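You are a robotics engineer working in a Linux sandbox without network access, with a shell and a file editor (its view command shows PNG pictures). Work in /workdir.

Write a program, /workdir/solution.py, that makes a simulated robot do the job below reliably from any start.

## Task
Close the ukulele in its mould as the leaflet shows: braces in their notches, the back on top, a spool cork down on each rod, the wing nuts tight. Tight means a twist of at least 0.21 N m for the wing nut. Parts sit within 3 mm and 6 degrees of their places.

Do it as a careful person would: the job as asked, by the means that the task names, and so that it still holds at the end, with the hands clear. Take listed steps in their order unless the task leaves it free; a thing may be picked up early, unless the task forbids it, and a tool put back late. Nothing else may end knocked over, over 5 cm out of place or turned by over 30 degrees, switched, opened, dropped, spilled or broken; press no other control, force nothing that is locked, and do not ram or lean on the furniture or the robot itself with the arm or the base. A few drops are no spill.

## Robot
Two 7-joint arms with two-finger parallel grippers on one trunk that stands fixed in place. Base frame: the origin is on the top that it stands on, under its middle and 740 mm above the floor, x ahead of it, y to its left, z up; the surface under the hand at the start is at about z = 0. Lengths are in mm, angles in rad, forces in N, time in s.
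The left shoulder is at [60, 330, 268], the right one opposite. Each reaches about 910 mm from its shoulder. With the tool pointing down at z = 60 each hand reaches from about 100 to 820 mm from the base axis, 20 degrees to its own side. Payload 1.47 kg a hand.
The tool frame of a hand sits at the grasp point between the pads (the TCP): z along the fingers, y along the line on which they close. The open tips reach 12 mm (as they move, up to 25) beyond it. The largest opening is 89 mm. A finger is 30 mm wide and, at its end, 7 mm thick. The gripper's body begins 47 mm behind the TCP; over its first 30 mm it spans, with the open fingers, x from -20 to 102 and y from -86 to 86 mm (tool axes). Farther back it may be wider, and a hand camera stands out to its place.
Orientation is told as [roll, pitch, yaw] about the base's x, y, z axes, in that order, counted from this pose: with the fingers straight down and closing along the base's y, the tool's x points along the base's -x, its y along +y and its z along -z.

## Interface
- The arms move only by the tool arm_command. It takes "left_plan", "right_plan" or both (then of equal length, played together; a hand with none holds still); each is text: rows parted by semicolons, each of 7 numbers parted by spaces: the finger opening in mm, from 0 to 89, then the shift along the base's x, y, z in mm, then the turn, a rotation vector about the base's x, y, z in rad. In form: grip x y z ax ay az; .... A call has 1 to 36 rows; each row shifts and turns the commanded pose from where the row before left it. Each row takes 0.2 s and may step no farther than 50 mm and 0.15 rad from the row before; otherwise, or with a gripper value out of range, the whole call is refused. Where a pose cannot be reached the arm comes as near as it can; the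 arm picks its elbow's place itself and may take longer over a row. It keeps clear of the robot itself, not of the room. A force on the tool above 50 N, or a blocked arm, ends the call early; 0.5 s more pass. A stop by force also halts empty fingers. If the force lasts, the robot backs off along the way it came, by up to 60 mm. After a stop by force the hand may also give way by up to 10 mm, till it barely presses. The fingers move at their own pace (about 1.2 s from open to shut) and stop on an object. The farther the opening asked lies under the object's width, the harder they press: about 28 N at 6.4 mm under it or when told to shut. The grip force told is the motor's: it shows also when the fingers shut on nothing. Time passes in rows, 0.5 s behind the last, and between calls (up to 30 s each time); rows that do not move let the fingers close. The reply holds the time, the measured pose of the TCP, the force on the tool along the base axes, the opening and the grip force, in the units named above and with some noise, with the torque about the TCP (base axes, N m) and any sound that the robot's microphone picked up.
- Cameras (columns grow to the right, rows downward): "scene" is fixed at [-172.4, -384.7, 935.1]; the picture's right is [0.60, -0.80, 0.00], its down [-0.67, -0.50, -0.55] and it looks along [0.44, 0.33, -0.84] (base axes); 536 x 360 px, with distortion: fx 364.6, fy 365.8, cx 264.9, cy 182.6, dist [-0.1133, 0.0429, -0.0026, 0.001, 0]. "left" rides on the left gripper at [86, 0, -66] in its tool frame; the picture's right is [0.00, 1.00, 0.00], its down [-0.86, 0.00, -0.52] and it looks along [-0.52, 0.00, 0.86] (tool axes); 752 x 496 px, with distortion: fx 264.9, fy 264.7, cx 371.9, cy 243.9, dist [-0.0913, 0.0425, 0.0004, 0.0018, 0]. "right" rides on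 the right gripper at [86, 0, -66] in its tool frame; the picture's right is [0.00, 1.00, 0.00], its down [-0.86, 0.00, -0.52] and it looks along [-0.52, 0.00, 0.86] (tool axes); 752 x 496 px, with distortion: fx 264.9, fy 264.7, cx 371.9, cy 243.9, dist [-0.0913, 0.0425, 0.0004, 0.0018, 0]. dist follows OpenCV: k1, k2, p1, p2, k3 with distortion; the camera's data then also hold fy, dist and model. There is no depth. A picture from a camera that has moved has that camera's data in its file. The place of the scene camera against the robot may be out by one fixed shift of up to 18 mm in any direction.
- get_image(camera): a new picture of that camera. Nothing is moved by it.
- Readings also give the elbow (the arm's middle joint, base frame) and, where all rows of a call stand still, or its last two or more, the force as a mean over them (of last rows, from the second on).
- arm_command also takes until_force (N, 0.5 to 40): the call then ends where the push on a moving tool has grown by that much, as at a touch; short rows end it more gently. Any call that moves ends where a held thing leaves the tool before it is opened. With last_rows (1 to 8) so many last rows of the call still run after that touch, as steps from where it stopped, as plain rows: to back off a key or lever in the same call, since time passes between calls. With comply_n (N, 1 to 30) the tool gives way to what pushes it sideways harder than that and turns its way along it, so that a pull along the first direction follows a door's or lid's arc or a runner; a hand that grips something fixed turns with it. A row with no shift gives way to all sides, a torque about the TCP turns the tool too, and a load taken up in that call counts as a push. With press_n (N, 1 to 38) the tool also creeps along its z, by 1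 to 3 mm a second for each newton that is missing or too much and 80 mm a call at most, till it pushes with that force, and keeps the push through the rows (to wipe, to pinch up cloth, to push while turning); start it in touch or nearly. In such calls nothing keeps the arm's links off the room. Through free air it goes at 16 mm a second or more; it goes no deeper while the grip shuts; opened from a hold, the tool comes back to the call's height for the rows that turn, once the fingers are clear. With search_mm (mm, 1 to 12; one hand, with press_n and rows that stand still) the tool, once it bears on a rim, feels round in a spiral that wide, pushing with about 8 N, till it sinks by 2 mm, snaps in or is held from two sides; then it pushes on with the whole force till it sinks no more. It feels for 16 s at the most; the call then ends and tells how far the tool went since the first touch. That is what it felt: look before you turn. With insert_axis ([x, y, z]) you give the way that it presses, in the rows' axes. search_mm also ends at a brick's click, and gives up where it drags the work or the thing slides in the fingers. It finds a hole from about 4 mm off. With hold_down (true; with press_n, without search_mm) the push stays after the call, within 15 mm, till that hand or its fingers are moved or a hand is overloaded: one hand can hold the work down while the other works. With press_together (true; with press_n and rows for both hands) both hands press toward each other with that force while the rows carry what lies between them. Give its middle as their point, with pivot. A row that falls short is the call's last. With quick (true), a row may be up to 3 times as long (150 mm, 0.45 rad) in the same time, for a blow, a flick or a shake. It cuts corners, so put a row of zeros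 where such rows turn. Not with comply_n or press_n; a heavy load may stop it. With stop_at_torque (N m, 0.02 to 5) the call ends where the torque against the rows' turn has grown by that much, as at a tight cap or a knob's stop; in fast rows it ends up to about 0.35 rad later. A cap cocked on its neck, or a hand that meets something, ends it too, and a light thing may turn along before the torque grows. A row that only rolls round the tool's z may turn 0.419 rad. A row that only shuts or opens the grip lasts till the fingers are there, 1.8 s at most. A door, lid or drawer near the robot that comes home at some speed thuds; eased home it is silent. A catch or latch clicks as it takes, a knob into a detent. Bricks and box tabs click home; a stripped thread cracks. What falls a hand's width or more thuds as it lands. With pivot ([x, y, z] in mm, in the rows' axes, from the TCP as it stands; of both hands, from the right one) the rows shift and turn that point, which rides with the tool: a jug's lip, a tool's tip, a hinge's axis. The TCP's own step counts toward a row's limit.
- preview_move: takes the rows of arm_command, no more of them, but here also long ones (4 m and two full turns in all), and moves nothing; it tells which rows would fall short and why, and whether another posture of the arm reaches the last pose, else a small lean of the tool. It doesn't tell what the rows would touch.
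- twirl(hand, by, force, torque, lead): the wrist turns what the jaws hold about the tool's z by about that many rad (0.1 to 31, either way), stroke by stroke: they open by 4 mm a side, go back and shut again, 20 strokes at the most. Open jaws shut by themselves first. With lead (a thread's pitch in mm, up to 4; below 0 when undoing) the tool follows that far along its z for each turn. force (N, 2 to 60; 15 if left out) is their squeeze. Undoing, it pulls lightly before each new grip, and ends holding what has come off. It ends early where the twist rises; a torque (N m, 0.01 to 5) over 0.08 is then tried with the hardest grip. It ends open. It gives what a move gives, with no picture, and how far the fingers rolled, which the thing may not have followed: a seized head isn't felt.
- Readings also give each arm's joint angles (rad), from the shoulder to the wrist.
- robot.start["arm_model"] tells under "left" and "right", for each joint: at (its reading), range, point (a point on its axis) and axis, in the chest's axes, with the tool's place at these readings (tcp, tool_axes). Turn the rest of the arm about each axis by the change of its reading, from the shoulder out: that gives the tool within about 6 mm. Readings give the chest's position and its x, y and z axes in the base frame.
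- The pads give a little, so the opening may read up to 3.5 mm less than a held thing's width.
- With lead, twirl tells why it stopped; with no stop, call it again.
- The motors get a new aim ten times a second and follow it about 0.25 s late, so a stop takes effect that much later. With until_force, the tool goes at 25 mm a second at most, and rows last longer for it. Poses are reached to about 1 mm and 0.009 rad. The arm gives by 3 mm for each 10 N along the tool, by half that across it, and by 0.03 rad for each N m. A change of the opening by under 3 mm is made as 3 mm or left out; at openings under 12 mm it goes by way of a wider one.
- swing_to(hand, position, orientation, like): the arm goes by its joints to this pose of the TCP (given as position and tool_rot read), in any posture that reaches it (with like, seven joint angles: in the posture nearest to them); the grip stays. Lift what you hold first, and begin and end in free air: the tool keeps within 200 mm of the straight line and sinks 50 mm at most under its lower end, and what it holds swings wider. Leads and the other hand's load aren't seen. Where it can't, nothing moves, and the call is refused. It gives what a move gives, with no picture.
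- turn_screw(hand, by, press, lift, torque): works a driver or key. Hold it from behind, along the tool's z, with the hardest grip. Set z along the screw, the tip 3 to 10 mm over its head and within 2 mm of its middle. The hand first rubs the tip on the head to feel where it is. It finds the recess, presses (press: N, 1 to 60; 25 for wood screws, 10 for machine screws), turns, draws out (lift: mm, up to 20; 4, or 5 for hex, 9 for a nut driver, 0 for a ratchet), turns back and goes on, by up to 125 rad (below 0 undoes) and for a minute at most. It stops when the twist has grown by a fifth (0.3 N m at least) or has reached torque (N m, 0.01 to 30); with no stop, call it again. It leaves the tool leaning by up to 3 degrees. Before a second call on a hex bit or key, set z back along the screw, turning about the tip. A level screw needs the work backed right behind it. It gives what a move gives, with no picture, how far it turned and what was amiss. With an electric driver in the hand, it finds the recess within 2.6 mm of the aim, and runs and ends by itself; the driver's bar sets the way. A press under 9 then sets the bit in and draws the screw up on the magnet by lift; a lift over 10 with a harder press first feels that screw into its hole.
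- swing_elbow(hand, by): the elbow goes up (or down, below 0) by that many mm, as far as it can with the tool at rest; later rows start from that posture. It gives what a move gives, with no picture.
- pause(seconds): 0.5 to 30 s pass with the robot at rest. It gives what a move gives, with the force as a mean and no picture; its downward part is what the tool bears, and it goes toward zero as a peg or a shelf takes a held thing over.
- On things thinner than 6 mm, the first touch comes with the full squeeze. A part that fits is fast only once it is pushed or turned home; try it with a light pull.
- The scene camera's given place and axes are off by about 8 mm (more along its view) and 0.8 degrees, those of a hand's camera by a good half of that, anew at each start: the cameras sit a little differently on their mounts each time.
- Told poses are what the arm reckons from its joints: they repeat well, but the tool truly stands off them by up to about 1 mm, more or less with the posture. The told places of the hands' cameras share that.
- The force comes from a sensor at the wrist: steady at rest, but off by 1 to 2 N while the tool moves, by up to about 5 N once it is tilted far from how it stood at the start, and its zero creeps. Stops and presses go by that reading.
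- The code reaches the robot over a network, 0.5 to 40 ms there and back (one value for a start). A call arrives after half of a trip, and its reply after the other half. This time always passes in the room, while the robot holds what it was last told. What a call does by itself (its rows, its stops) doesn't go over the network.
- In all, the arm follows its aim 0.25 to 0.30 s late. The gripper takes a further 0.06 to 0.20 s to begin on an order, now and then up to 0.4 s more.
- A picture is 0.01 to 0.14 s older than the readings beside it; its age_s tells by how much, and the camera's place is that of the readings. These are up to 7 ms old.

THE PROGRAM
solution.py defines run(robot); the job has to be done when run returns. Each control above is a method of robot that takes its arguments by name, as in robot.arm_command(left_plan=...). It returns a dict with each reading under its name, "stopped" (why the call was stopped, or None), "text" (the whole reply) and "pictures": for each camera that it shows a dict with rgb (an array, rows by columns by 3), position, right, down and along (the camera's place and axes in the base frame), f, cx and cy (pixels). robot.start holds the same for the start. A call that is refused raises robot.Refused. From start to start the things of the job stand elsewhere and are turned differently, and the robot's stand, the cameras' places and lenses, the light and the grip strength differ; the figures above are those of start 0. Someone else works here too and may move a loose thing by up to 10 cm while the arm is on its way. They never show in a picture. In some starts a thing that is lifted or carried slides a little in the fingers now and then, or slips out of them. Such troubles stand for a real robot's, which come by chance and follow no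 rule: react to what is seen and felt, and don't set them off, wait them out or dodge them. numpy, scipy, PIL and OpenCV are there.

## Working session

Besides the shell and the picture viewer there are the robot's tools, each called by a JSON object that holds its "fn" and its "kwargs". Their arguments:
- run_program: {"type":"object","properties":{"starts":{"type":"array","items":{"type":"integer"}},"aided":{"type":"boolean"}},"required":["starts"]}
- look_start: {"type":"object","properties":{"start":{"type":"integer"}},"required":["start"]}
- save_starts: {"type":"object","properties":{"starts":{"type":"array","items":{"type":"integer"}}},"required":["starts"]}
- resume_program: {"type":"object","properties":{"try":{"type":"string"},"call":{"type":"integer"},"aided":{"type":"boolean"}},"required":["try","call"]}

Start 0 reads:
time: 0.0
left_position: [379.0, 97.7, 297.8]
left_tool_rot: [0.0, 0.0, 0.0]
left_contact_force: [0.0, 0.0, 0.0]
left_ft_torque: [0.0, 0.0, 0.0]
left_opening: 88.8
left_finger_force: 0.0
left_joint angles: [0.656, -0.284, -0.023, 2.133, -0.007, 1.293, -2.506]
left_elbow: [34.8, 350.1, 564.1]
right_position: [413.7, -208.1, 312.8]
right_tool_rot: [0.0, -0.002, 0.0]
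right_contact_force: [0.0, 0.0, 0.0]
right_ft_torque: [0.0, 0.0, 0.0]
right_opening: 88.8
right_finger_force: 0.1
right_joint angles: [1.391, -0.583, -0.813, 2.135, -0.415, 1.443, -2.417]
right_elbow: [73.9, -466.1, 533.1]
chest position: [0.0, 0.1, 268.0]
chest axes: [[1.0, 0.0004, 0.0], [-0.0004, 1.0, 0.0], [0.0, 0.0, 1.0]]
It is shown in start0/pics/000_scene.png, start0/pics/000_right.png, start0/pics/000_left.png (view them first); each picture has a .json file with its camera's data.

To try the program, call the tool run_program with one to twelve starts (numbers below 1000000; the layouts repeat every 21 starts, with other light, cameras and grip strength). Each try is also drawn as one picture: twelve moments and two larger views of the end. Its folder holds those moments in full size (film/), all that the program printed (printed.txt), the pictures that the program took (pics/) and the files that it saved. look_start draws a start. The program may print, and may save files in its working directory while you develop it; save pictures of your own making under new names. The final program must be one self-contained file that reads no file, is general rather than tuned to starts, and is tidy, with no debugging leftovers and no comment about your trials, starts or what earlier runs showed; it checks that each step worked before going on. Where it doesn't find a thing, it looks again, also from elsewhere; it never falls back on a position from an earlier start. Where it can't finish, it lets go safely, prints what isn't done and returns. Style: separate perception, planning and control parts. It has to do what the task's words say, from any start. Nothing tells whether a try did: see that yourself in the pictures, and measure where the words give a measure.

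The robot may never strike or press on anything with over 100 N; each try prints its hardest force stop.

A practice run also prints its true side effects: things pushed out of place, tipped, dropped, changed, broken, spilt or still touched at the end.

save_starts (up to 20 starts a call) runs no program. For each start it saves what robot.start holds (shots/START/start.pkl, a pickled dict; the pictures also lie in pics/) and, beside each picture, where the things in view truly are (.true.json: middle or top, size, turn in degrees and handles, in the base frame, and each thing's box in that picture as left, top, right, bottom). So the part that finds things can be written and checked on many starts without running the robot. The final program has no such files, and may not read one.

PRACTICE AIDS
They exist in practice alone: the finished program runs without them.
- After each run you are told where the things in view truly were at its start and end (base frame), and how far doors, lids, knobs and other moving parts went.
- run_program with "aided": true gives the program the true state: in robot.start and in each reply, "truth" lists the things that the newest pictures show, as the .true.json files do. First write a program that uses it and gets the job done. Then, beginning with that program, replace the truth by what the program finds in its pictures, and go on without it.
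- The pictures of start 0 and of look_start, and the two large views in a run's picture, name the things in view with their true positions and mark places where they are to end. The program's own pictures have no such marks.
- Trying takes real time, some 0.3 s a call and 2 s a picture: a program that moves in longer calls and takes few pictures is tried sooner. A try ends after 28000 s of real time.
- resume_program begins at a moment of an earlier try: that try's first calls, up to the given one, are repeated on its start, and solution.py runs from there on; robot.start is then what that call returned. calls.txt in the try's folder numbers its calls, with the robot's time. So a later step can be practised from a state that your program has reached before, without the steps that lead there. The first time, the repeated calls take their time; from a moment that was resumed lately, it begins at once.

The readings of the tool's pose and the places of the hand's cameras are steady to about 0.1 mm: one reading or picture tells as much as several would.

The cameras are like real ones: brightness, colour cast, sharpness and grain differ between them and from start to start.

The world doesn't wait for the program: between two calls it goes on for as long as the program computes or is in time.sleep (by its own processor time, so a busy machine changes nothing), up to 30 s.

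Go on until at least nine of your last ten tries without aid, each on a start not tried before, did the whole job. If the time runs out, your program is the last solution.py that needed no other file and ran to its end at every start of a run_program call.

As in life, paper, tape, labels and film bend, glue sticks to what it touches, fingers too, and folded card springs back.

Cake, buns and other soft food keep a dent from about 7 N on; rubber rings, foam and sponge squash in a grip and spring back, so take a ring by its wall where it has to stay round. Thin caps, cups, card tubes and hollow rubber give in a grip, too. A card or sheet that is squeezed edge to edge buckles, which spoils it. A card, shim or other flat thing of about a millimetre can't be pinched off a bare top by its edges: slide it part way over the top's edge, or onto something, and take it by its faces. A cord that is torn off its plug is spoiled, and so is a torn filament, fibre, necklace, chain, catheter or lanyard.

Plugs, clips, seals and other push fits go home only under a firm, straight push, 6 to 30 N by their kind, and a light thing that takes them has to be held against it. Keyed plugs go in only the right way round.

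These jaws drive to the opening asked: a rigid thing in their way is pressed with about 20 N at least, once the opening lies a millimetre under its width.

```bash
cd /workdir; ls -laR . | head -50; cat start0/pics/*.json; nproc; free -g; python3 -c "import cv2, scipy, numpy; print(cv2.__version__, scipy.__version__, numpy.__version__)"
```

```text
.:
total 16
drwxr-xr-x  4 agent agent 4096 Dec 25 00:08 .
drwxr-xr-x 22 root  root  4096 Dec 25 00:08 ..
drwxr-xr-x  2 agent agent 4096 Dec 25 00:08 pics
drwxr-xr-x  3 agent agent 4096 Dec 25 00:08 start0

./pics:
total 8
drwxr-xr-x 2 agent agent 4096 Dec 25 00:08 .
drwxr-xr-x 4 agent agent 4096 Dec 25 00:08 ..

./start0:
total 12
drwxr-xr-x 3 agent agent 4096 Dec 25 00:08 .
drwxr-xr-x 4 agent agent 4096 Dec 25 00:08 ..
drwxr-xr-x 2 agent agent 4096 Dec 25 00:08 pics

./start0/pics:
total 1452
drwxr-xr-x 2 agent agent   4096 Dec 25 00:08 .
drwxr-xr-x 3 agent agent   4096 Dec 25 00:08 ..
-rw-r--r-- 1 agent agent    271 Jan  1  1970 000_left.json
-rw-r--r-- 1 agent agent 541044 Jan  1  1970 000_left.png
-rw-r--r-- 1 agent agent    273 Jan  1  1970 000_right.json
-rw-r--r-- 1 agent agent 582708 Jan  1  1970 000_right.png
-rw-r--r-- 1 agent agent    275 Jan  1  1970 000_scene.json
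-rw-r--r-- 1 agent agent 333620 Jan  1  1970 000_scene.png
{"position": [293.3, 98.2, 363.1], "right": [0.0004, 1.0, -0.0002], "down": [0.8562, -0.0003, 0.5167], "along": [0.5167, -0.0003, -0.8562], "f": 264.9, "cx": 371.9, "cy": 243.9, "fy": 264.7, "dist": [-0.0913, 0.0425, 0.0004, 0.0018, 0], "model": "radial", "age_s": 0.052}{"position": [327.0, -207.8, 380.0], "right": [0.0009, 1.0, -0.0004], "down": [0.8552, -0.0006, 0.5183], "along": [0.5183, -0.0008, -0.8552], "f": 264.9, "cx": 371.9, "cy": 243.9, "fy": 264.7, "dist": [-0.0913, 0.0425, 0.0004, 0.0018, 0], "model": "radial", "age_s": 0.022}{"position": [-172.4, -384.7, 935.1], "right": [0.5966, -0.8026, 0.0], "down": [-0.6702, -0.4982, -0.5501], "along": [0.4415, 0.3282, -0.8351], "f": 364.6, "cx": 264.9, "cy": 182.6, "fy": 365.8, "dist": [-0.1133, 0.0429, -0.0026, 0.001, 0], "model": "radial", "age_s": 0.046}2
               total        used        free      shared  buff/cache   available
Mem:               3           0           3           0           0           3
Swap:              0           0           0
4.12.0 1.16.1 2.3.5
```

View /workdir/start0/pics/000_scene.png

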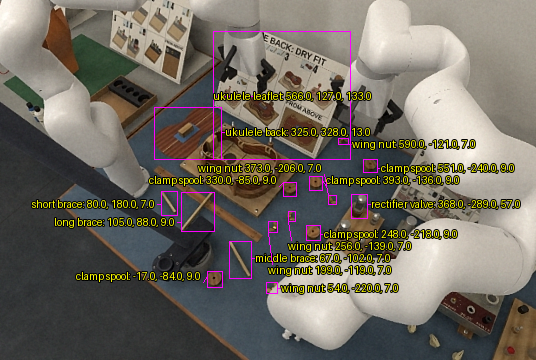

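View /workdir/start0/pics/000_right.png

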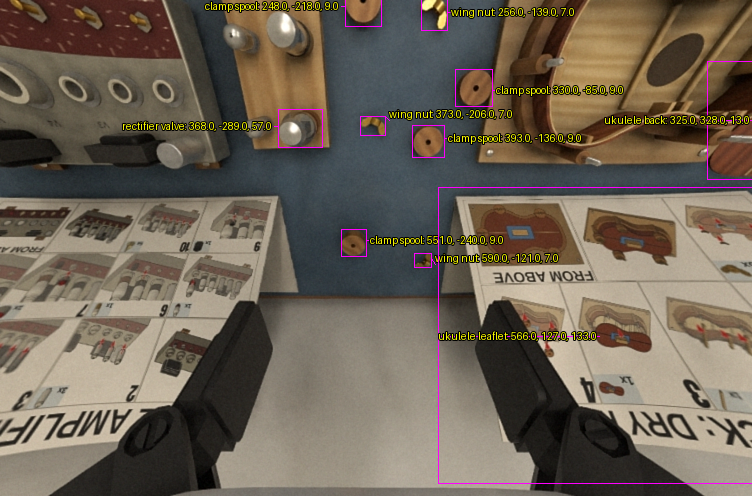

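View /workdir/start0/pics/000_left.png

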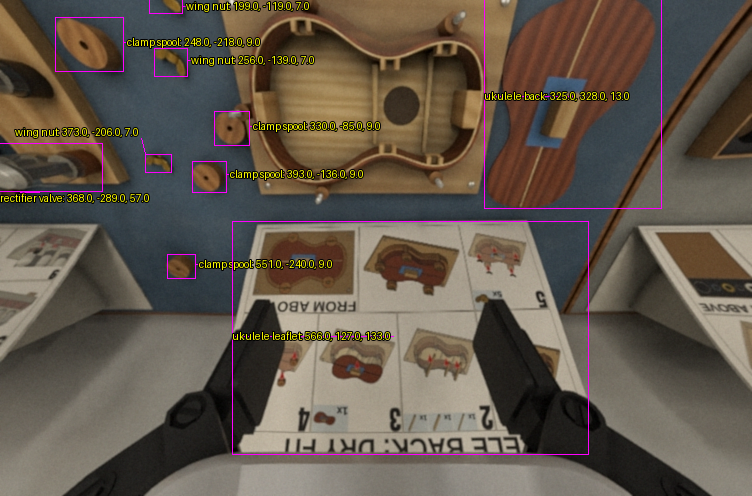

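{"fn": "save_starts", "kwargs": {"starts": [0,1,2,3,4,5,6,7,8,9,10,11,12,13,14,15,16,17,18,19]}}

```text
shots/0: start.pkl, pics/000_scene.true.json, pics/000_right.true.json, pics/000_left.true.json
shots/1: start.pkl, pics/000_scene.true.json, pics/000_right.true.json, pics/000_left.true.json
shots/2: start.pkl, pics/000_scene.true.json, pics/000_right.true.json, pics/000_left.true.json
shots/3: start.pkl, pics/000_scene.true.json, pics/000_right.true.json, pics/000_left.true.json
shots/4: start.pkl, pics/000_scene.true.json, pics/000_right.true.json, pics/000_left.true.json
shots/5: start.pkl, pics/000_scene.true.json, pics/000_right.true.json, pics/000_left.true.json
shots/6: start.pkl, pics/000_scene.true.json, pics/000_right.true.json, pics/000_left.true.json
shots/7: start.pkl, pics/000_scene.true.json, pics/000_right.true.json, pics/000_left.true.json
shots/8: start.pkl, pics/000_scene.true.json, pics/000_right.true.json, pics/000_left.true.json
shots/9: start.pkl, pics/000_scene.true.json, pics/000_right.true.json, pics/000_left.true.json
shots/10: start.pkl, pics/000_scene.true.json, pics/000_right.true.json, pics/000_left.true.json
shots/11: start.pkl, pics/000_scene.true.json, pics/000_right.true.json, pics/000_left.true.json
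shots/12: start.pkl, pics/000_scene.true.json, pics/000_right.true.json, pics/000_left.true.json
shots/13: start.pkl, pics/000_scene.true.json, pics/000_right.true.json, pics/000_left.true.json
shots/14: start.pkl, pics/000_scene.true.json, pics/000_right.true.json, pics/000_left.true.json
shots/15: start.pkl, pics/000_scene.true.json, pics/000_right.true.json, pics/000_left.true.json
shots/16: start.pkl, pics/000_scene.true.json, pics/000_right.true.json, pics/000_left.true.json
shots/17: start.pkl, pics/000_scene.true.json, pics/000_right.true.json, pics/000_left.true.json
shots/18: start.pkl, pics/000_scene.true.json, pics/000_right.true.json, pics/000_left.true.json
shots/19: start.pkl, pics/000_scene.true.json, pics/000_right.true.json, pics/000_left.true.json
```

```bash
cd /workdir; ls -R shots | head -40; cat shots/0/pics/*.true.json 2>/dev/null || cat shots/0/*.true.json
```

```text
shots:
0
1
10
11
12
13
14
15
16
17
18
19
2
3
4
5
6
7
8
9

shots/0:
pics
start.pkl

shots/0/pics:
000_left.json
000_left.png
000_left.true.json
000_right.json
000_right.png
000_right.true.json
000_scene.json
000_scene.png
000_scene.true.json

shots/1:
pics
start.pkl
{"time_s": 0.0, "things": [{"name": "middle brace", "centre": [67.0, -102.0, 7.0], "size": [7.0, 113.0, 13.0], "yaw": 156.0, "tilt": 0, "foot_top_z": [0.0, 13.0]}, {"name": "short brace", "centre": [80.0, 180.0, 7.0], "size": [7.0, 87.0, 13.0], "yaw": -18.0, "tilt": 0, "foot_top_z": [0.0, 13.0]}, {"name": "long brace", "centre": [105.0, 88.0, 9.0], "size": [7.0, 149.0, 13.0], "yaw": 94.0, "tilt": 2, "foot_top_z": [0.0, 19.0]}, {"name": "ukulele back", "centre": [325.0, 328.0, 13.0], "size": [242.0, 162.0, 27.0], "yaw": 176.0, "tilt": 0, "foot_top_z": [0.0, 27.0], "box": [484, -14, 661, 208]}, {"name": "clamp spool", "centre":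 [330.0, -85.0, 9.0], "size": [36.0, 38.0, 18.0], "yaw": -157.0, "tilt": 0, "foot_top_z": [0.0, 18.0], "box": [214, 111, 249, 145]}, {"name": "clamp spool", "centre": [-17.0, -84.0, 9.0], "size": [36.0, 38.0, 18.0], "yaw": -76.0, "tilt": 0, "foot_top_z": [0.0, 18.0]}, {"name": "clamp spool", "centre": [551.0, -240.0, 9.0], "size": [36.0, 38.0, 18.0], "yaw": 87.0, "tilt": 0, "foot_top_z": [0.0, 18.0], "box": [167, 254, 195, 278]}, {"name": "clamp spool", "centre": [248.0, -218.0, 9.0], "size": [36.0, 38.0, 18.0], "yaw": -149.0, "tilt": 0, "foot_top_z": [0.0, 18.0], "box": [55, 17, 123, 71]}, {"name": "clamp spool", "centre": [393.0, -136.0, 9.0], "size": [36.0, 38.0, 18.0], "yaw": -100.0, "tilt": 0, "foot_top_z": [0.0, 18.0], "box": [192, 161, 226, 192]}, {"name": "wing nut", "centre": [256.0, -139.0, 7.0], "size": [33.0, 14.0, 17.0], "yaw": 50.0, "tilt": 90, "foot_top_z": [0.0, 14.0], "box": [154, 48, 187, 76]}, {"name": "wing nut", "centre": [199.0, -119.0, 7.0], "size": [33.0, 14.0, 17.0], "yaw": -173.0, "tilt": 90, "foot_top_z": [0.0, 14.0], "box": [149, -32, 182, 13]}, {"name": "wing nut", "centre": [54.0, -220.0, 7.0], "size": [33.0, 14.0, 17.0], "yaw": 164.0, "tilt": 90, "foot_top_z": [0.0, 14.0]}, {"name": "wing nut", "centre": [590.0, -121.0, 7.0], "size": [33.0, 14.0, 17.0], "yaw": -38.0, "tilt": 90, "foot_top_z": [0.0, 14.0]}, {"name": "wing nut", "centre": [373.0, -206.0, 7.0], "size": [33.0, 14.0, 17.0], "yaw": 66.0, "tilt": 90, "foot_top_z": [0.0, 14.0], "box": [145, 154, 171, 172]}, {"name": "rectifier valve", "centre": [368.0, -289.0, 57.0], "size": [37.0, 37.0, 101.0], "yaw": -90.0, "tilt": 0, "foot_top_z": [6.0, 107.0], "box": [-24, 143, 102, 191]}, {"name": "ukulele leaflet", "centre": [566.0, 127.0, 133.0], "size": [420.0, 193.0, 265.0], "yaw": -89.0,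 "tilt": 0, "foot_top_z": [0.0, 265.0], "box": [232, 221, 588, 454]}]}{"time_s": 0.0, "things": [{"name": "middle brace", "centre": [67.0, -102.0, 7.0], "size": [7.0, 113.0, 13.0], "yaw": 156.0, "tilt": 0, "foot_top_z": [0.0, 13.0]}, {"name": "short brace", "centre": [80.0, 180.0, 7.0], "size": [7.0, 87.0, 13.0], "yaw": -18.0, "tilt": 0, "foot_top_z": [0.0, 13.0]}, {"name": "long brace", "centre": [105.0, 88.0, 9.0], "size": [7.0, 149.0, 13.0], "yaw": 94.0, "tilt": 2, "foot_top_z": [0.0, 19.0]}, {"name": "ukulele back", "centre": [325.0, 328.0, 13.0], "size": [242.0, 162.0, 27.0], "yaw": 176.0, "tilt": 0, "foot_top_z": [0.0, 27.0], "box": [707, 61, 851, 179]}, {"name": "clamp spool", "centre": [330.0, -85.0, 9.0], "size": [36.0, 38.0, 18.0], "yaw": -157.0, "tilt": 0, "foot_top_z": [0.0, 18.0], "box": [455, 69, 492, 106]}, {"name": "clamp spool", "centre": [-17.0, -84.0, 9.0], "size": [36.0, 38.0, 18.0], "yaw": -76.0, "tilt": 0, "foot_top_z": [0.0, 18.0]}, {"name": "clamp spool", "centre": [551.0, -240.0, 9.0], "size": [36.0, 38.0, 18.0], "yaw": 87.0, "tilt": 0, "foot_top_z": [0.0, 18.0], "box": [341, 229, 366, 256]}, {"name": "clamp spool", "centre": [248.0, -218.0, 9.0], "size": [36.0, 38.0, 18.0], "yaw": -149.0, "tilt": 0, "foot_top_z": [0.0, 18.0], "box": [345, -25, 381, 26]}, {"name": "clamp spool", "centre": [393.0, -136.0, 9.0], "size": [36.0, 38.0, 18.0], "yaw": -100.0, "tilt": 0, "foot_top_z": [0.0, 18.0], "box": [412, 125, 444, 157]}, {"name": "wing nut", "centre": [256.0, -139.0, 7.0], "size": [33.0, 14.0, 17.0], "yaw": 50.0, "tilt": 90, "foot_top_z": [0.0, 14.0], "box": [421, -2, 447, 30]}, {"name": "wing nut", "centre": [199.0, -119.0, 7.0], "size": [33.0, 14.0, 17.0], "yaw": -173.0, "tilt": 90, "foot_top_z": [0.0, 14.0]}, {"name": "wing nut", "centre": [54.0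, -220.0, 7.0], "size": [33.0, 14.0, 17.0], "yaw": 164.0, "tilt": 90, "foot_top_z": [0.0, 14.0]}, {"name": "wing nut", "centre": [590.0, -121.0, 7.0], "size": [33.0, 14.0, 17.0], "yaw": -38.0, "tilt": 90, "foot_top_z": [0.0, 14.0], "box": [414, 253, 431, 267]}, {"name": "wing nut", "centre": [373.0, -206.0, 7.0], "size": [33.0, 14.0, 17.0], "yaw": 66.0, "tilt": 90, "foot_top_z": [0.0, 14.0], "box": [360, 116, 385, 135]}, {"name": "rectifier valve", "centre": [368.0, -289.0, 57.0], "size": [37.0, 37.0, 101.0], "yaw": -90.0, "tilt": 0, "foot_top_z": [6.0, 107.0], "box": [278, 109, 322, 147]}, {"name": "ukulele leaflet", "centre": [566.0, 127.0, 133.0], "size": [420.0, 193.0, 265.0], "yaw": -89.0, "tilt": 0, "foot_top_z": [0.0, 265.0], "box": [438, 187, 868, 483]}]}{"time_s": 0.0, "things": [{"name": "middle brace", "centre": [67.0, -102.0, 7.0], "size": [7.0, 113.0, 13.0], "yaw": 156.0, "tilt": 0, "foot_top_z": [0.0, 13.0], "box": [229, 241, 251, 278]}, {"name": "short brace", "centre": [80.0, 180.0, 7.0], "size": [7.0, 87.0, 13.0], "yaw": -18.0, "tilt": 0, "foot_top_z": [0.0, 13.0], "box": [161, 191, 177, 215]}, {"name": "long brace", "centre": [105.0, 88.0, 9.0], "size": [7.0, 149.0, 13.0], "yaw": 94.0, "tilt": 2, "foot_top_z": [0.0, 19.0], "box": [181, 192, 214, 231]}, {"name": "ukulele back", "centre": [325.0, 328.0, 13.0], "size": [242.0, 162.0, 27.0], "yaw": 176.0, "tilt": 0, "foot_top_z": [0.0, 27.0], "box": [154, 107, 221, 159]}, {"name": "clamp spool", "centre": [330.0, -85.0, 9.0], "size": [36.0, 38.0, 18.0], "yaw": -157.0, "tilt": 0, "foot_top_z": [0.0, 18.0], "box": [283, 182, 296, 196]}, {"name": "clamp spool", "centre": [-17.0, -84.0, 9.0], "size": [36.0, 38.0, 18.0], "yaw": -76.0, "tilt": 0, "foot_top_z": [0.0, 18.0], "box": [207, 271, 222, 287]}, {"name": "clamp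 spool", "centre": [551.0, -240.0, 9.0], "size": [36.0, 38.0, 18.0], "yaw": 87.0, "tilt": 0, "foot_top_z": [0.0, 18.0], "box": [363, 159, 377, 172]}, {"name": "clamp spool", "centre": [248.0, -218.0, 9.0], "size": [36.0, 38.0, 18.0], "yaw": -149.0, "tilt": 0, "foot_top_z": [0.0, 18.0], "box": [306, 225, 320, 240]}, {"name": "clamp spool", "centre": [393.0, -136.0, 9.0], "size": [36.0, 38.0, 18.0], "yaw": -100.0, "tilt": 0, "foot_top_z": [0.0, 18.0], "box": [309, 176, 322, 190]}, {"name": "wing nut", "centre": [256.0, -139.0, 7.0], "size": [33.0, 14.0, 17.0], "yaw": 50.0, "tilt": 90, "foot_top_z": [0.0, 14.0], "box": [288, 211, 295, 221]}, {"name": "wing nut", "centre": [199.0, -119.0, 7.0], "size": [33.0, 14.0, 17.0], "yaw": -173.0, "tilt": 90, "foot_top_z": [0.0, 14.0], "box": [268, 221, 277, 232]}, {"name": "wing nut", "centre": [54.0, -220.0, 7.0], "size": [33.0, 14.0, 17.0], "yaw": 164.0, "tilt": 90, "foot_top_z": [0.0, 14.0], "box": [266, 282, 277, 293]}, {"name": "wing nut", "centre": [590.0, -121.0, 7.0], "size": [33.0, 14.0, 17.0], "yaw": -38.0, "tilt": 90, "foot_top_z": [0.0, 14.0], "box": [338, 138, 348, 144]}, {"name": "wing nut", "centre": [373.0, -206.0, 7.0], "size": [33.0, 14.0, 17.0], "yaw": 66.0, "tilt": 90, "foot_top_z": [0.0, 14.0], "box": [328, 195, 336, 204]}, {"name": "rectifier valve", "centre": [368.0, -289.0, 57.0], "size": [37.0, 37.0, 101.0], "yaw": -90.0, "tilt": 0, "foot_top_z": [6.0, 107.0], "box": [351, 194, 367, 218]}, {"name": "ukulele leaflet", "centre": [566.0, 127.0, 133.0], "size": [420.0, 193.0, 265.0], "yaw": -89.0, "tilt": 0, "foot_top_z": [0.0, 265.0], "box": [213, 31, 350, 159]}]}
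```

```bash
cd /workdir; cat > dump.py <<'E'
import json,pickle,sys
for s in range(20):
    d={}
    t=json.load(open(f'shots/{s}/pics/000_scene.true.json'))
    st=pickle.load(open(f'shots/{s}/start.pkl','rb'))
    print('---',s, st['left_position'],st['right_position'],st['chest position'] if 'chest position' in st else '', st['pictures']['scene']['position'])
    for x in t['things']:
        print('   ',x['name'],x['centre'],x['size'],x['yaw'],x['tilt'],x['foot_top_z'], {k:v for k,v in x.items() if k not in('name','centre','size','yaw','tilt','foot_top_z','box')} or '')
E
python3 dump.py | head -150; python3 -c "
import pickle
st=pickle.load(open('/workdir/shots/0/start.pkl','rb'))
for k,v in st.items():
    if k!='pictures': print(k,repr(v))
print({k:(v if k!='rgb' else v.shape) for k,v in st['pictures']['left'].items()})
"
```

```text
--- 0 [379.0, 97.7, 297.8] [413.7, -208.1, 312.8] [0.0, 0.1, 268.0] [-172.4 -384.7  935.1]
    middle brace [67.0, -102.0, 7.0] [7.0, 113.0, 13.0] 156.0 0 [0.0, 13.0] 
    short brace [80.0, 180.0, 7.0] [7.0, 87.0, 13.0] -18.0 0 [0.0, 13.0] 
    long brace [105.0, 88.0, 9.0] [7.0, 149.0, 13.0] 94.0 2 [0.0, 19.0] 
    ukulele back [325.0, 328.0, 13.0] [242.0, 162.0, 27.0] 176.0 0 [0.0, 27.0] 
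    clamp spool [330.0, -85.0, 9.0] [36.0, 38.0, 18.0] -157.0 0 [0.0, 18.0] 
    clamp spool [-17.0, -84.0, 9.0] [36.0, 38.0, 18.0] -76.0 0 [0.0, 18.0] 
    clamp spool [551.0, -240.0, 9.0] [36.0, 38.0, 18.0] 87.0 0 [0.0, 18.0] 
    clamp spool [248.0, -218.0, 9.0] [36.0, 38.0, 18.0] -149.0 0 [0.0, 18.0] 
    clamp spool [393.0, -136.0, 9.0] [36.0, 38.0, 18.0] -100.0 0 [0.0, 18.0] 
    wing nut [256.0, -139.0, 7.0] [33.0, 14.0, 17.0] 50.0 90 [0.0, 14.0] 
    wing nut [199.0, -119.0, 7.0] [33.0, 14.0, 17.0] -173.0 90 [0.0, 14.0] 
    wing nut [54.0, -220.0, 7.0] [33.0, 14.0, 17.0] 164.0 90 [0.0, 14.0] 
    wing nut [590.0, -121.0, 7.0] [33.0, 14.0, 17.0] -38.0 90 [0.0, 14.0] 
    wing nut [373.0, -206.0, 7.0] [33.0, 14.0, 17.0] 66.0 90 [0.0, 14.0] 
    rectifier valve [368.0, -289.0, 57.0] [37.0, 37.0, 101.0] -90.0 0 [6.0, 107.0] 
    ukulele leaflet [566.0, 127.0, 133.0] [420.0, 193.0, 265.0] -89.0 0 [0.0, 265.0] 
--- 1 [385.1, 69.7, 340.4] [343.4, -187.9, 334.9] [-0.1, 0.0, 268.0] [-130.8  162.1 1086.8]
    middle brace [110.0, 109.0, 7.0] [7.0, 113.0, 13.0] 23.0 0 [0.0, 13.0] 
    short brace [163.0, 69.0, 7.0] [7.0, 87.0, 13.0] 1.0 0 [0.0, 13.0] 
    long brace [240.0, 24.0, 9.0] [7.0, 149.0, 13.0] 179.0 13 [0.0, 17.0] 
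    ukulele back [405.0, 278.0, 13.0] [242.0, 162.0, 27.0] 171.0 0 [0.0, 27.0] 
    clamp spool [49.0, -186.0, 9.0] [36.0, 38.0, 18.0] 135.0 0 [0.0, 18.0] 
    clamp spool [206.0, -261.0, 9.0] [36.0, 38.0, 18.0] -95.0 0 [0.0, 18.0] 
    clamp spool [541.0, -328.0, 9.0] [36.0, 38.0, 18.0] -19.0 0 [0.0, 18.0] 
    clamp spool [127.0, -244.0, 9.0] [36.0, 38.0, 18.0] -2.0 0 [0.0, 18.0] 
    clamp spool [365.0, -160.0, 9.0] [36.0, 38.0, 18.0] 11.0 0 [0.0, 18.0] 
    wing nut [298.0, -254.0, 7.0] [33.0, 14.0, 17.0] -57.0 90 [0.0, 14.0] 
    wing nut [443.0, -133.0, 7.0] [33.0, 14.0, 17.0] 117.0 90 [0.0, 14.0] 
    wing nut [403.0, -229.0, 7.0] [33.0, 14.0, 17.0] -162.0 90 [0.0, 14.0] 
    wing nut [285.0, -138.0, 7.0] [33.0, 14.0, 17.0] 132.0 90 [0.0, 14.0] 
    wing nut [458.0, -208.0, 7.0] [33.0, 14.0, 17.0] -123.0 90 [0.0, 14.0] 
    power valve [333.0, -339.0, 49.0] [32.0, 31.0, 85.0] -90.0 0 [6.0, 92.0] 
    rectifier valve [418.0, -339.0, 57.0] [37.0, 37.0, 101.0] -90.0 0 [6.0, 107.0] 
--- 2 [386.7, 64.9, 331.5] [374.8, -270.3, 324.2] [-0.1, -0.3, 268.0] [-84.1   9.  763.1]
    middle brace [188.0, -74.0, 11.0] [7.0, 113.0, 13.0] -33.0 0 [4.0, 17.0] 
    short brace [176.0, 96.0, 11.0] [7.0, 87.0, 13.0] 105.0 0 [4.0, 17.0] 
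    long brace [114.0, -179.0, 7.0] [7.0, 149.0, 13.0] -174.0 0 [0.0, 13.0] 
    ukulele back [360.0, 287.0, 13.0] [242.0, 162.0, 27.0] -173.0 0 [0.0, 27.0] 
    clamp spool [334.0, -184.0, 9.0] [36.0, 38.0, 18.0] -26.0 0 [0.0, 18.0] 
    clamp spool [409.0, -138.0, 9.0] [36.0, 38.0, 18.0] 44.0 0 [0.0, 18.0] 
    clamp spool [427.0, -234.0, 9.0] [36.0, 38.0, 18.0] 164.0 0 [0.0, 18.0] 
    clamp spool [643.0, -312.0, 9.0] [36.0, 38.0, 18.0] 168.0 0 [0.0, 18.0] 
    clamp spool [504.0, -235.0, 9.0] [36.0, 38.0, 18.0] 106.0 0 [0.0, 18.0] 
    wing nut [571.0, -325.0, 7.0] [33.0, 14.0, 17.0] -25.0 90 [0.0, 14.0] 
    wing nut [485.0, -38.0, 7.0] [33.0, 14.0, 17.0] 118.0 90 [0.0, 14.0] 
    wing nut [264.0, -194.0, 7.0] [33.0, 14.0, 17.0] 142.0 90 [0.0, 14.0] 
    wing nut [322.0, -127.0, 7.0] [33.0, 14.0, 17.0] -23.0 90 [0.0, 14.0] 
    wing nut [354.0, -254.0, 7.0] [33.0, 14.0, 17.0] 71.0 90 [0.0, 14.0] 
    rectifier valve [418.0, -339.0, 57.0] [37.0, 37.0, 101.0] -90.0 0 [6.0, 107.0] 
    power valve [333.0, -339.0, 49.0] [32.0, 31.0, 85.0] -90.0 0 [6.0, 92.0] 
--- 3 [362.8, 147.8, 370.5] [425.5, -181.8, 295.9] [0.0, 0.1, 268.0] [-254.4  153.7 1396.9]
    middle brace [109.0, 124.0, 7.0] [7.0, 113.0, 13.0] 125.0 0 [0.0, 13.0] 
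    short brace [151.0, 206.0, 9.0] [7.0, 87.0, 13.0] -104.0 3 [0.0, 18.0] 
    long brace [115.0, -115.0, 9.0] [7.0, 149.0, 13.0] 99.0 2 [0.0, 17.0] 
    ukulele back [360.0, 320.0, 13.0] [242.0, 162.0, 27.0] 176.0 0 [0.0, 27.0] 
    clamp spool [529.0, -336.0, 9.0] [36.0, 38.0, 18.0] -87.0 0 [0.0, 18.0] 
    clamp spool [288.0, -193.0, 9.0] [36.0, 38.0, 18.0] -7.0 0 [0.0, 18.0] 
    clamp spool [424.0, -142.0, 9.0] [36.0, 38.0, 18.0] -178.0 0 [0.0, 18.0] 
    clamp spool [187.0, -260.0, 9.0] [36.0, 38.0, 18.0] -52.0 0 [0.0, 18.0] 
    clamp spool [605.0, -262.0, 9.0] [36.0, 38.0, 18.0] -107.0 0 [0.0, 18.0] 
    wing nut [476.0, -161.0, 7.0] [33.0, 14.0, 17.0] -110.0 90 [0.0, 14.0] 
    wing nut [271.0, -128.0, 7.0] [33.0, 14.0, 17.0] 158.0 90 [0.0, 14.0] 
    wing nut [347.0, -229.0, 7.0] [33.0, 14.0, 17.0] -103.0 90 [0.0, 14.0] 
    wing nut [507.0, -210.0, 7.0] [33.0, 14.0, 17.0] -166.0 90 [0.0, 14.0] 
    wing nut [459.0, -271.0, 7.0] [33.0, 14.0, 17.0] -69.0 90 [0.0, 14.0] 
    rectifier valve [418.0, -339.0, 57.0] [37.0, 37.0, 101.0] -90.0 0 [6.0, 107.0] 
    power valve [333.0, -339.0, 49.0] [32.0, 31.0, 85.0] -90.0 0 [6.0, 92.0] 
--- 4 [419.3, 196.0, 303.8] [378.8, -99.3, 346.7] [-0.0, -0.2, 267.9] [ -20.8  257.2 1104.1]
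    middle brace [78.0, 85.0, 7.0] [7.0, 113.0, 13.0] 161.0 0 [0.0, 13.0] 
    short brace [311.0, -119.0, 7.0] [7.0, 87.0, 13.0] -20.0 0 [0.0, 13.0] 
    long brace [198.0, 25.0, 11.0] [7.0, 149.0, 13.0] 0.0 0 [4.0, 17.0] 
    ukulele back [352.0, 425.0, 13.0] [242.0, 162.0, 27.0] -179.0 0 [0.0, 27.0] 
    clamp spool [371.0, -67.0, 9.0] [36.0, 38.0, 18.0] 26.0 0 [0.0, 18.0] 
    clamp spool [145.0, 233.0, 9.0] [36.0, 38.0, 18.0] 105.0 0 [0.0, 18.0] 
    clamp spool [584.0, -138.0, 9.0] [36.0, 38.0, 18.0] -149.0 0 [0.0, 18.0] 
    clamp spool [449.0, -51.0, 9.0] [36.0, 38.0, 18.0] -160.0 0 [0.0, 18.0] 
    clamp spool [390.0, -161.0, 9.0] [36.0, 38.0, 18.0] 101.0 0 [0.0, 18.0] 
    wing nut [195.0, -149.0, 7.0] [33.0, 14.0, 17.0] -42.0 90 [0.0, 14.0] 
    wing nut [275.0, -33.0, 7.0] [33.0, 14.0, 17.0] 123.0 90 [0.0, 14.0] 
    wing nut [118.0, -237.0, 7.0] [33.0, 14.0, 17.0] -60.0 90 [0.0, 14.0] 
    wing nut [447.0, -136.0, 7.0] [33.0, 14.0, 17.0] 99.0 90 [0.0, 14.0] 
    wing nut [506.0, -112.0, 7.0] [33.0, 14.0, 17.0] 153.0 90 [0.0, 14.0] 
    ukulele leaflet [617.0, 140.0, 133.0] [420.0, 193.0, 265.0] -90.0 0 [0.0, 265.0] 
    rectifier valve [418.0, -239.0, 57.0] [37.0, 37.0, 101.0] -90.0 0 [6.0, 107.0] 
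--- 5 [376.9, 518.5, 303.2] [462.1, 24.6, 287.2] [-0.1, 0.2, 268.0] [-587.7 1451.9 1118.6]
    middle brace [309.0, 162.0, 7.0] [7.0, 113.0, 13.0] 85.0 0 [0.0, 13.0] 
    short brace [201.0, 652.0, 7.0] [7.0, 87.0, 13.0] -5.0 0 [0.0, 13.0] 
    long brace [118.0, 531.0, 7.0] [7.0, 149.0, 13.0] 165.0 0 [0.0, 13.0] 
    ukulele back [378.0, 608.0, 13.0] [242.0, 162.0, 27.0] 180.0 0 [0.0, 27.0] 
    clamp spool [515.0, 82.0, 9.0] [36.0, 38.0, 18.0] 98.0 0 [0.0, 18.0] 
    clamp spool [45.0, 177.0, 9.0] [36.0, 38.0, 18.0] -151.0 0 [0.0, 18.0] 
    clamp spool [485.0, 155.0, 9.0] [36.0, 38.0, 18.0] -93.0 0 [0.0, 18.0] 
    clamp spool [398.0, 30.0, 9.0] [36.0, 38.0, 18.0] 35.0 0 [0.0, 18.0] 
    clamp spool [582.0, -44.0, 9.0] [36.0, 38.0, 18.0] 144.0 0 [0.0, 18.0] 
    wing nut [433.0, 112.0, 7.0] [33.0, 14.0, 17.0] 52.0 90 [0.0, 14.0] 
    wing nut [488.0, 255.0, 7.0] [33.0, 14.0, 17.0] 36.0 90 [0.0, 14.0] 
    rectifier valve [418.0, -39.0, 57.0] [37.0, 37.0, 101.0] -90.0 0 [6.0, 107.0] 
    small valve [418.0, -93.0, 43.0] [21.0, 20.0, 59.0] -90.0 0 [13.0, 72.0] 
    power valve [333.0, -39.0, 49.0] [32.0, 31.0, 85.0] -90.0 0 [6.0, 92.0] 
    small valve [333.0, -93.0, 43.0] [21.0, 20.0, 59.0] -90.0 0 [13.0, 72.0] 
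    valve block [333.0, -65.0, 10.0] [100.0, 230.0, 20.0] -90.0 0 [0.0, 20.0] 
--- 6 [386.1, 64.1, 282.2] [390.6, -248.6, 312.0] [-0.2, -0.1, 268.0] [-87.4   5.7 760.2]
    middle brace [260.0, -182.0, 7.0] [7.0, 113.0, 13.0] 154.0 0 [0.0, 13.0] 
    short brace [194.0, 328.0, 7.0] [7.0, 87.0, 13.0] 11.0 0 [0.0, 13.0] 
    long brace [196.0, 55.0, 11.0] [7.0, 149.0, 13.0] -38.0 0 [4.0, 17.0] 
    ukulele back [375.0, 310.0, 13.0] [242.0, 162.0, 27.0] -179.0 0 [0.0, 27.0] 
    clamp spool [83.0, 22.0, 9.0] [36.0, 38.0, 18.0] 89.0 0 [0.0, 18.0] 
    clamp spool [83.0, -206.0, 9.0] [36.0, 38.0, 18.0] -112.0 0 [0.0, 18.0] 
    clamp spool [408.0, -244.0, 9.0] [36.0, 38.0, 18.0] -60.0 0 [0.0, 18.0] 
    clamp spool [417.0, -166.0, 9.0] [36.0, 38.0, 18.0] 73.0 0 [0.0, 18.0] 
    clamp spool [556.0, -313.0, 9.0] [36.0, 38.0, 18.0] -19.0 0 [0.0, 18.0] 
    wing nut [548.0, -236.0, 7.0] [33.0, 14.0, 17.0] 80.0 90 [0.0, 14.0] 
    wing nut [169.0, -326.0, 7.0] [33.0, 14.0, 17.0] -98.0 90 [0.0, 14.0] 
    wing nut [491.0, 122.0, 7.0] [33.0, 14.0, 17.0] -154.0 90 [0.0, 14.0] 
    wing nut [242.0, -270.0, 7.0] [33.0, 14.0, 17.0] 45.0 90 [0.0, 14.0] 
    wing nut [199.0, -198.0, 7.0] [33.0, 14.0, 17.0] -86.0 90 [0.0, 14.0] 
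    rectifier valve [418.0, -339.0, 57.0] [37.0, 37.0, 101.0] -90.0 0 [6.0, 107.0] 
    power valve [333.0, -339.0, 49.0] [32.0, 31.0, 85.0] -90.0 0 [6.0, 92.0] 
--- 7 [372.1, 119.8, 345.4] [418.0, -199.2, 307.6] [-0.0, 0.1, 267.9] [-176.4 -420.2  881.7]
    middle brace [200.0, 161.0, 11.0] [7.0, 113.0, 13.0] -48.0 0 [4.0, 17.0] 
    short brace [426.0, 213.0, 7.0] [7.0, 87.0, 13.0] -88.0 0 [0.0, 13.0] 
    long brace [176.0, -257.0, 7.0] [7.0, 149.0, 13.0] -6.0 0 [0.0, 13.0] 
    ukulele back [373.0, 316.0, 13.0] [242.0, 162.0, 27.0] -179.0 0 [0.0, 27.0] 
    clamp spool [118.0, -219.0, 9.0] [36.0, 38.0, 18.0] -148.0 0 [0.0, 18.0] 
    clamp spool [515.0, -331.0, 9.0] [36.0, 38.0, 18.0] 22.0 0 [0.0, 18.0] 
    clamp spool [402.0, -134.0, 9.0] [36.0, 38.0, 18.0] 101.0 0 [0.0, 18.0] 
    clamp spool [424.0, -250.0, 9.0] [36.0, 38.0, 18.0] 13.0 0 [0.0, 18.0] 
    clamp spool [267.0, -245.0, 9.0] [36.0, 38.0, 18.0] 118.0 0 [0.0, 18.0] 
    wing nut [481.0, -184.0, 7.0] [33.0, 14.0, 17.0] 25.0 90 [0.0, 14.0] 
    wing nut [102.0, -6.0, 7.0] [33.0, 14.0, 17.0] -109.0 90 [0.0, 14.0] 
    wing nut [490.0, 60.0, 7.0] [33.0, 14.0, 17.0] -164.0 90 [0.0, 14.0] 
    wing nut [338.0, -185.0, 7.0] [33.0, 14.0, 17.0] -145.0 90 [0.0, 14.0] 
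    wing nut [567.0, -269.0, 7.0] [33.0, 14.0, 17.0] -61.0 90 [0.0, 14.0] 
    rectifier valve [418.0, -339.0, 57.0] [37.0, 37.0, 101.0] -90.0 0 [6.0, 107.0] 
    power valve [333.0, -339.0, 49.0] [32.0, 31.0, 85.0] -90.0 0 [6.0, 92.0] 
--- 8 [379.5, 96.6, 384.8] [429.0, -268.6, 299.8] [0.1, 0.1, 267.7] [ -95.2 -411.2  950.8]
    middle brace [225.0, -109.0, 9.0] [7.0, 113.0, 13.0] 23.0 5 [0.0, 18.0] 
    short brace [413.0, 250.0, 7.0] [7.0, 87.0, 13.0] -90.0 0 [0.0, 13.0] 
    long brace [81.0, -126.0, 7.0] [7.0, 149.0, 13.0] 4.0 0 [0.0, 13.0] 
    ukulele back [442.0, 358.0, 13.0] [242.0, 162.0, 27.0] 177.0 0 [0.0, 27.0] 
    clamp spool [178.0, -309.0, 9.0] [36.0, 38.0, 18.0] -106.0 0 [0.0, 18.0] 
    clamp spool [99.0, -9.0, 9.0] [36.0, 38.0, 18.0] -156.0 0 [0.0, 18.0] 
    clamp spool [348.0, -207.0, 9.0] [36.0, 38.0, 18.0] -178.0 0 [0.0, 18.0] 
    clamp spool [337.0, -134.0, 9.0] [36.0, 38.0, 18.0] -72.0 0 [0.0, 18.0] 
    clamp spool [658.0, -307.0, 9.0] [36.0, 38.0, 18.0] 28.0 0 [0.0, 18.0] 
    wing nut [273.0, -248.0, 7.0] [33.0, 14.0, 17.0] 2.0 90 [0.0, 14.0] 
    wing nut [88.0, 83.0, 7.0] [33.0, 14.0, 17.0] 125.0 90 [0.0, 14.0] 
    wing nut [644.0, -216.0, 7.0] [33.0, 14.0, 17.0] -59.0 90 [0.0, 14.0] 
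    wing nut [400.0, -262.0, 7.0] [33.0, 14.0, 17.0] 98.0 90 [0.0, 14.0] 
stopped None
text 'time: 0.0\nleft_position: [379.0, 97.7, 297.8]\nleft_tool_rot: [0.0, 0.0, 0.0]\nleft_contact_force: [0.0, 0.0, 0.0]\nleft_ft_torque: [0.0, 0.0, 0.0]\nleft_opening: 88.8\nleft_finger_force: 0.0\nleft_joint angles: [0.656, -0.284, -0.023, 2.133, -0.007, 1.293, -2.506]\nleft_elbow: [34.8, 350.1, 564.1]\nright_position: [413.7, -208.1, 312.8]\nright_tool_rot: [0.0, -0.002, 0.0]\nright_contact_force: [0.0, 0.0, 0.0]\nright_ft_torque: [0.0, 0.0, 0.0]\nright_opening: 88.8\nright_finger_force: 0.1\nright_joint angles: [1.391, -0.583, -0.813, 2.135, -0.415, 1.443, -2.417]\nright_elbow: [73.9, -466.1, 533.1]\nchest position: [0.0, 0.1, 268.0]\nchest axes: [[1.0, 0.0004, 0.0], [-0.0004, 1.0, 0.0], [0.0, 0.0, 1.0]]'
time 0.0
left_position [379.0, 97.7, 297.8]
left_tool_rot [0.0, 0.0, 0.0]
left_contact_force [0.0, 0.0, 0.0]
left_ft_torque [0.0, 0.0, 0.0]
left_opening 88.8
left_finger_force 0.0
left_joint angles [0.656, -0.284, -0.023, 2.133, -0.007, 1.293, -2.506]
left_elbow [34.8, 350.1, 564.1]
right_position [413.7, -208.1, 312.8]
right_tool_rot [0.0, -0.002, 0.0]
right_contact_force [0.0, 0.0, 0.0]
right_ft_torque [0.0, 0.0, 0.0]
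right_opening 88.8
right_finger_force 0.1
right_joint angles [1.391, -0.583, -0.813, 2.135, -0.415, 1.443, -2.417]
right_elbow [73.9, -466.1, 533.1]
chest position [0.0, 0.1, 268.0]
chest axes [[1.0, 0.0004, 0.0], [-0.0004, 1.0, 0.0], [0.0, 0.0, 1.0]]
arm_model {'left': {'at': [0.65589, -0.28431, -0.02339, 2.13244, -0.00663, 1.29399, -2.50612], 'range': [[-3.05433, 3.05433], [-2.02458, 2.05949], [-3.05433, 3.05433], [-0.05236, 3.15905], [-3.05433, 3.05433], [-1.65806, 3.10669], [-3.05433, 3.05433]], 'point': [[60.0, 330.0, 0.0], [60.0, 330.0, 0.0], [-5.1, 380.1, 281.3], [35.5, 350.4, 296.0], [318.1, 142.7, 276.7], [318.1, 142.7, 276.7], [379.2, 97.7, 179.7]], 'axis': [[0.0, 0.0, -1.0], [0.6099, 0.7925, 0.0], [0.2223, -0.1711, -0.9598], [0.5919, 0.806, -0.0066], [-0.7741, 0.5707, 0.2739], [0.5934, 0.8049, -0.0002], [0.0006, -0.0002, 1.0]], 'slides': [False, False, False, False, False, False, False], 'tcp': [379.1, 97.7, 29.9], 'tool_axes': [[-1.0, -0.0002, 0.0006], [-0.0002, 1.0, 0.0002], [-0.0006, 0.0002, -1.0]]}, 'right': {'at': [1.39068, -0.58277, -0.81315, 2.13419, -0.41574, 1.44356, -2.41798], 'range': [[-3.05433, 3.05433], [-2.02458, 2.05949], [-3.05433, 3.05433], [-0.05236, 3.15905], [-3.05433, 3.05433], [-1.65806, 3.10669], [-3.05433, 3.05433]], 'point': [[60.0, -330.0, 0.0], [60.0, -330.0, 0.0], [31.1, -488.6, 244.7], [74.0, -465.8, 264.5], [356.2, -258.5, 291.7], [356.2, -258.5, 291.7], [413.3, -208.2, 194.7]], 'axis': [[0.0, 0.0, 1.0], [-0.9838, 0.1791, 0.0], [-0.0985, -0.5414, 0.835], [-0.5675, 0.7198, 0.3998], [0.7438, 0.6564, -0.1262], [-0.6618, 0.7497, -0.0009], [0.0012, -0.0002, -1.0]], 'slides': [False, False, False, False, False, False, False], 'tcp': [413.4, -208.3, 44.9], 'tool_axes': [[-1.0, 0.0004, -0.0012], [0.0004, 1.0, -0.0002], [0.0012, -0.0002,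 -1.0]]}}
{'position': array([293.3,  98.2, 363.1]), 'right': array([ 4.e-04,  1.e+00, -2.e-04]), 'down': array([ 8.562e-01, -3.000e-04,  5.167e-01]), 'along': array([ 5.167e-01, -3.000e-04, -8.562e-01]), 'f': 264.9, 'cx': 371.9, 'cy': 243.9, 'fy': 264.7, 'dist': array([-0.0913,  0.0425,  0.0004,  0.0018,  0.    ]), 'model': 'radial', 'age_s': 0.052, 'rgb': (496, 752, 3)}Traceback (most recent call last):
  File "/workdir/dump.py", line 8, in <module>
    print('   ',x['name'],x['centre'],x['size'],x['yaw'],x['tilt'],x['foot_top_z'], {k:v for k,v in x.items() if k not in('name','centre','size','yaw','tilt','foot_top_z','box')} or '')
    ~~~~~^^^^^^^^^^^^^^^^^^^^^^^^^^^^^^^^^^^^^^^^^^^^^^^^^^^^^^^^^^^^^^^^^^^^^^^^^^^^^^^^^^^^^^^^^^^^^^^^^^^^^^^^^^^^^^^^^^^^^^^^^^^^^^^^^^^^^^^^^^^^^^^^^^^^^^^^^^^^^^^^^^^^^^^^^^^^^^^^
BrokenPipeError: [Errno 32] Broken pipe
```

```bash
cd /workdir; mkdir -p v; python3 -c "
import cv2,numpy as np
for k in range(0,20,6):
    ims=[cv2.imread(f'shots/{s}/pics/000_scene.png') for s in range(k,min(k+6,20))]
    while len(ims)<6: ims.append(np.zeros_like(ims[0]))
    cv2.imwrite(f'v/sc{k}.png',np.vstack([np.hstack(ims[:3]),np.hstack(ims[3:])]))
im=cv2.imread('shots/0/pics/000_scene.png'); cv2.imwrite('v/a.png',cv2.resize(im,None,fx=3,fy=3,interpolation=cv2.INTER_CUBIC))
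im=cv2.imread('shots/0/pics/000_left.png'); cv2.imwrite('v/b.png',cv2.resize(im,None,fx=2,fy=2,interpolation=cv2.INTER_CUBIC))
"
```

```text
(no output)
```

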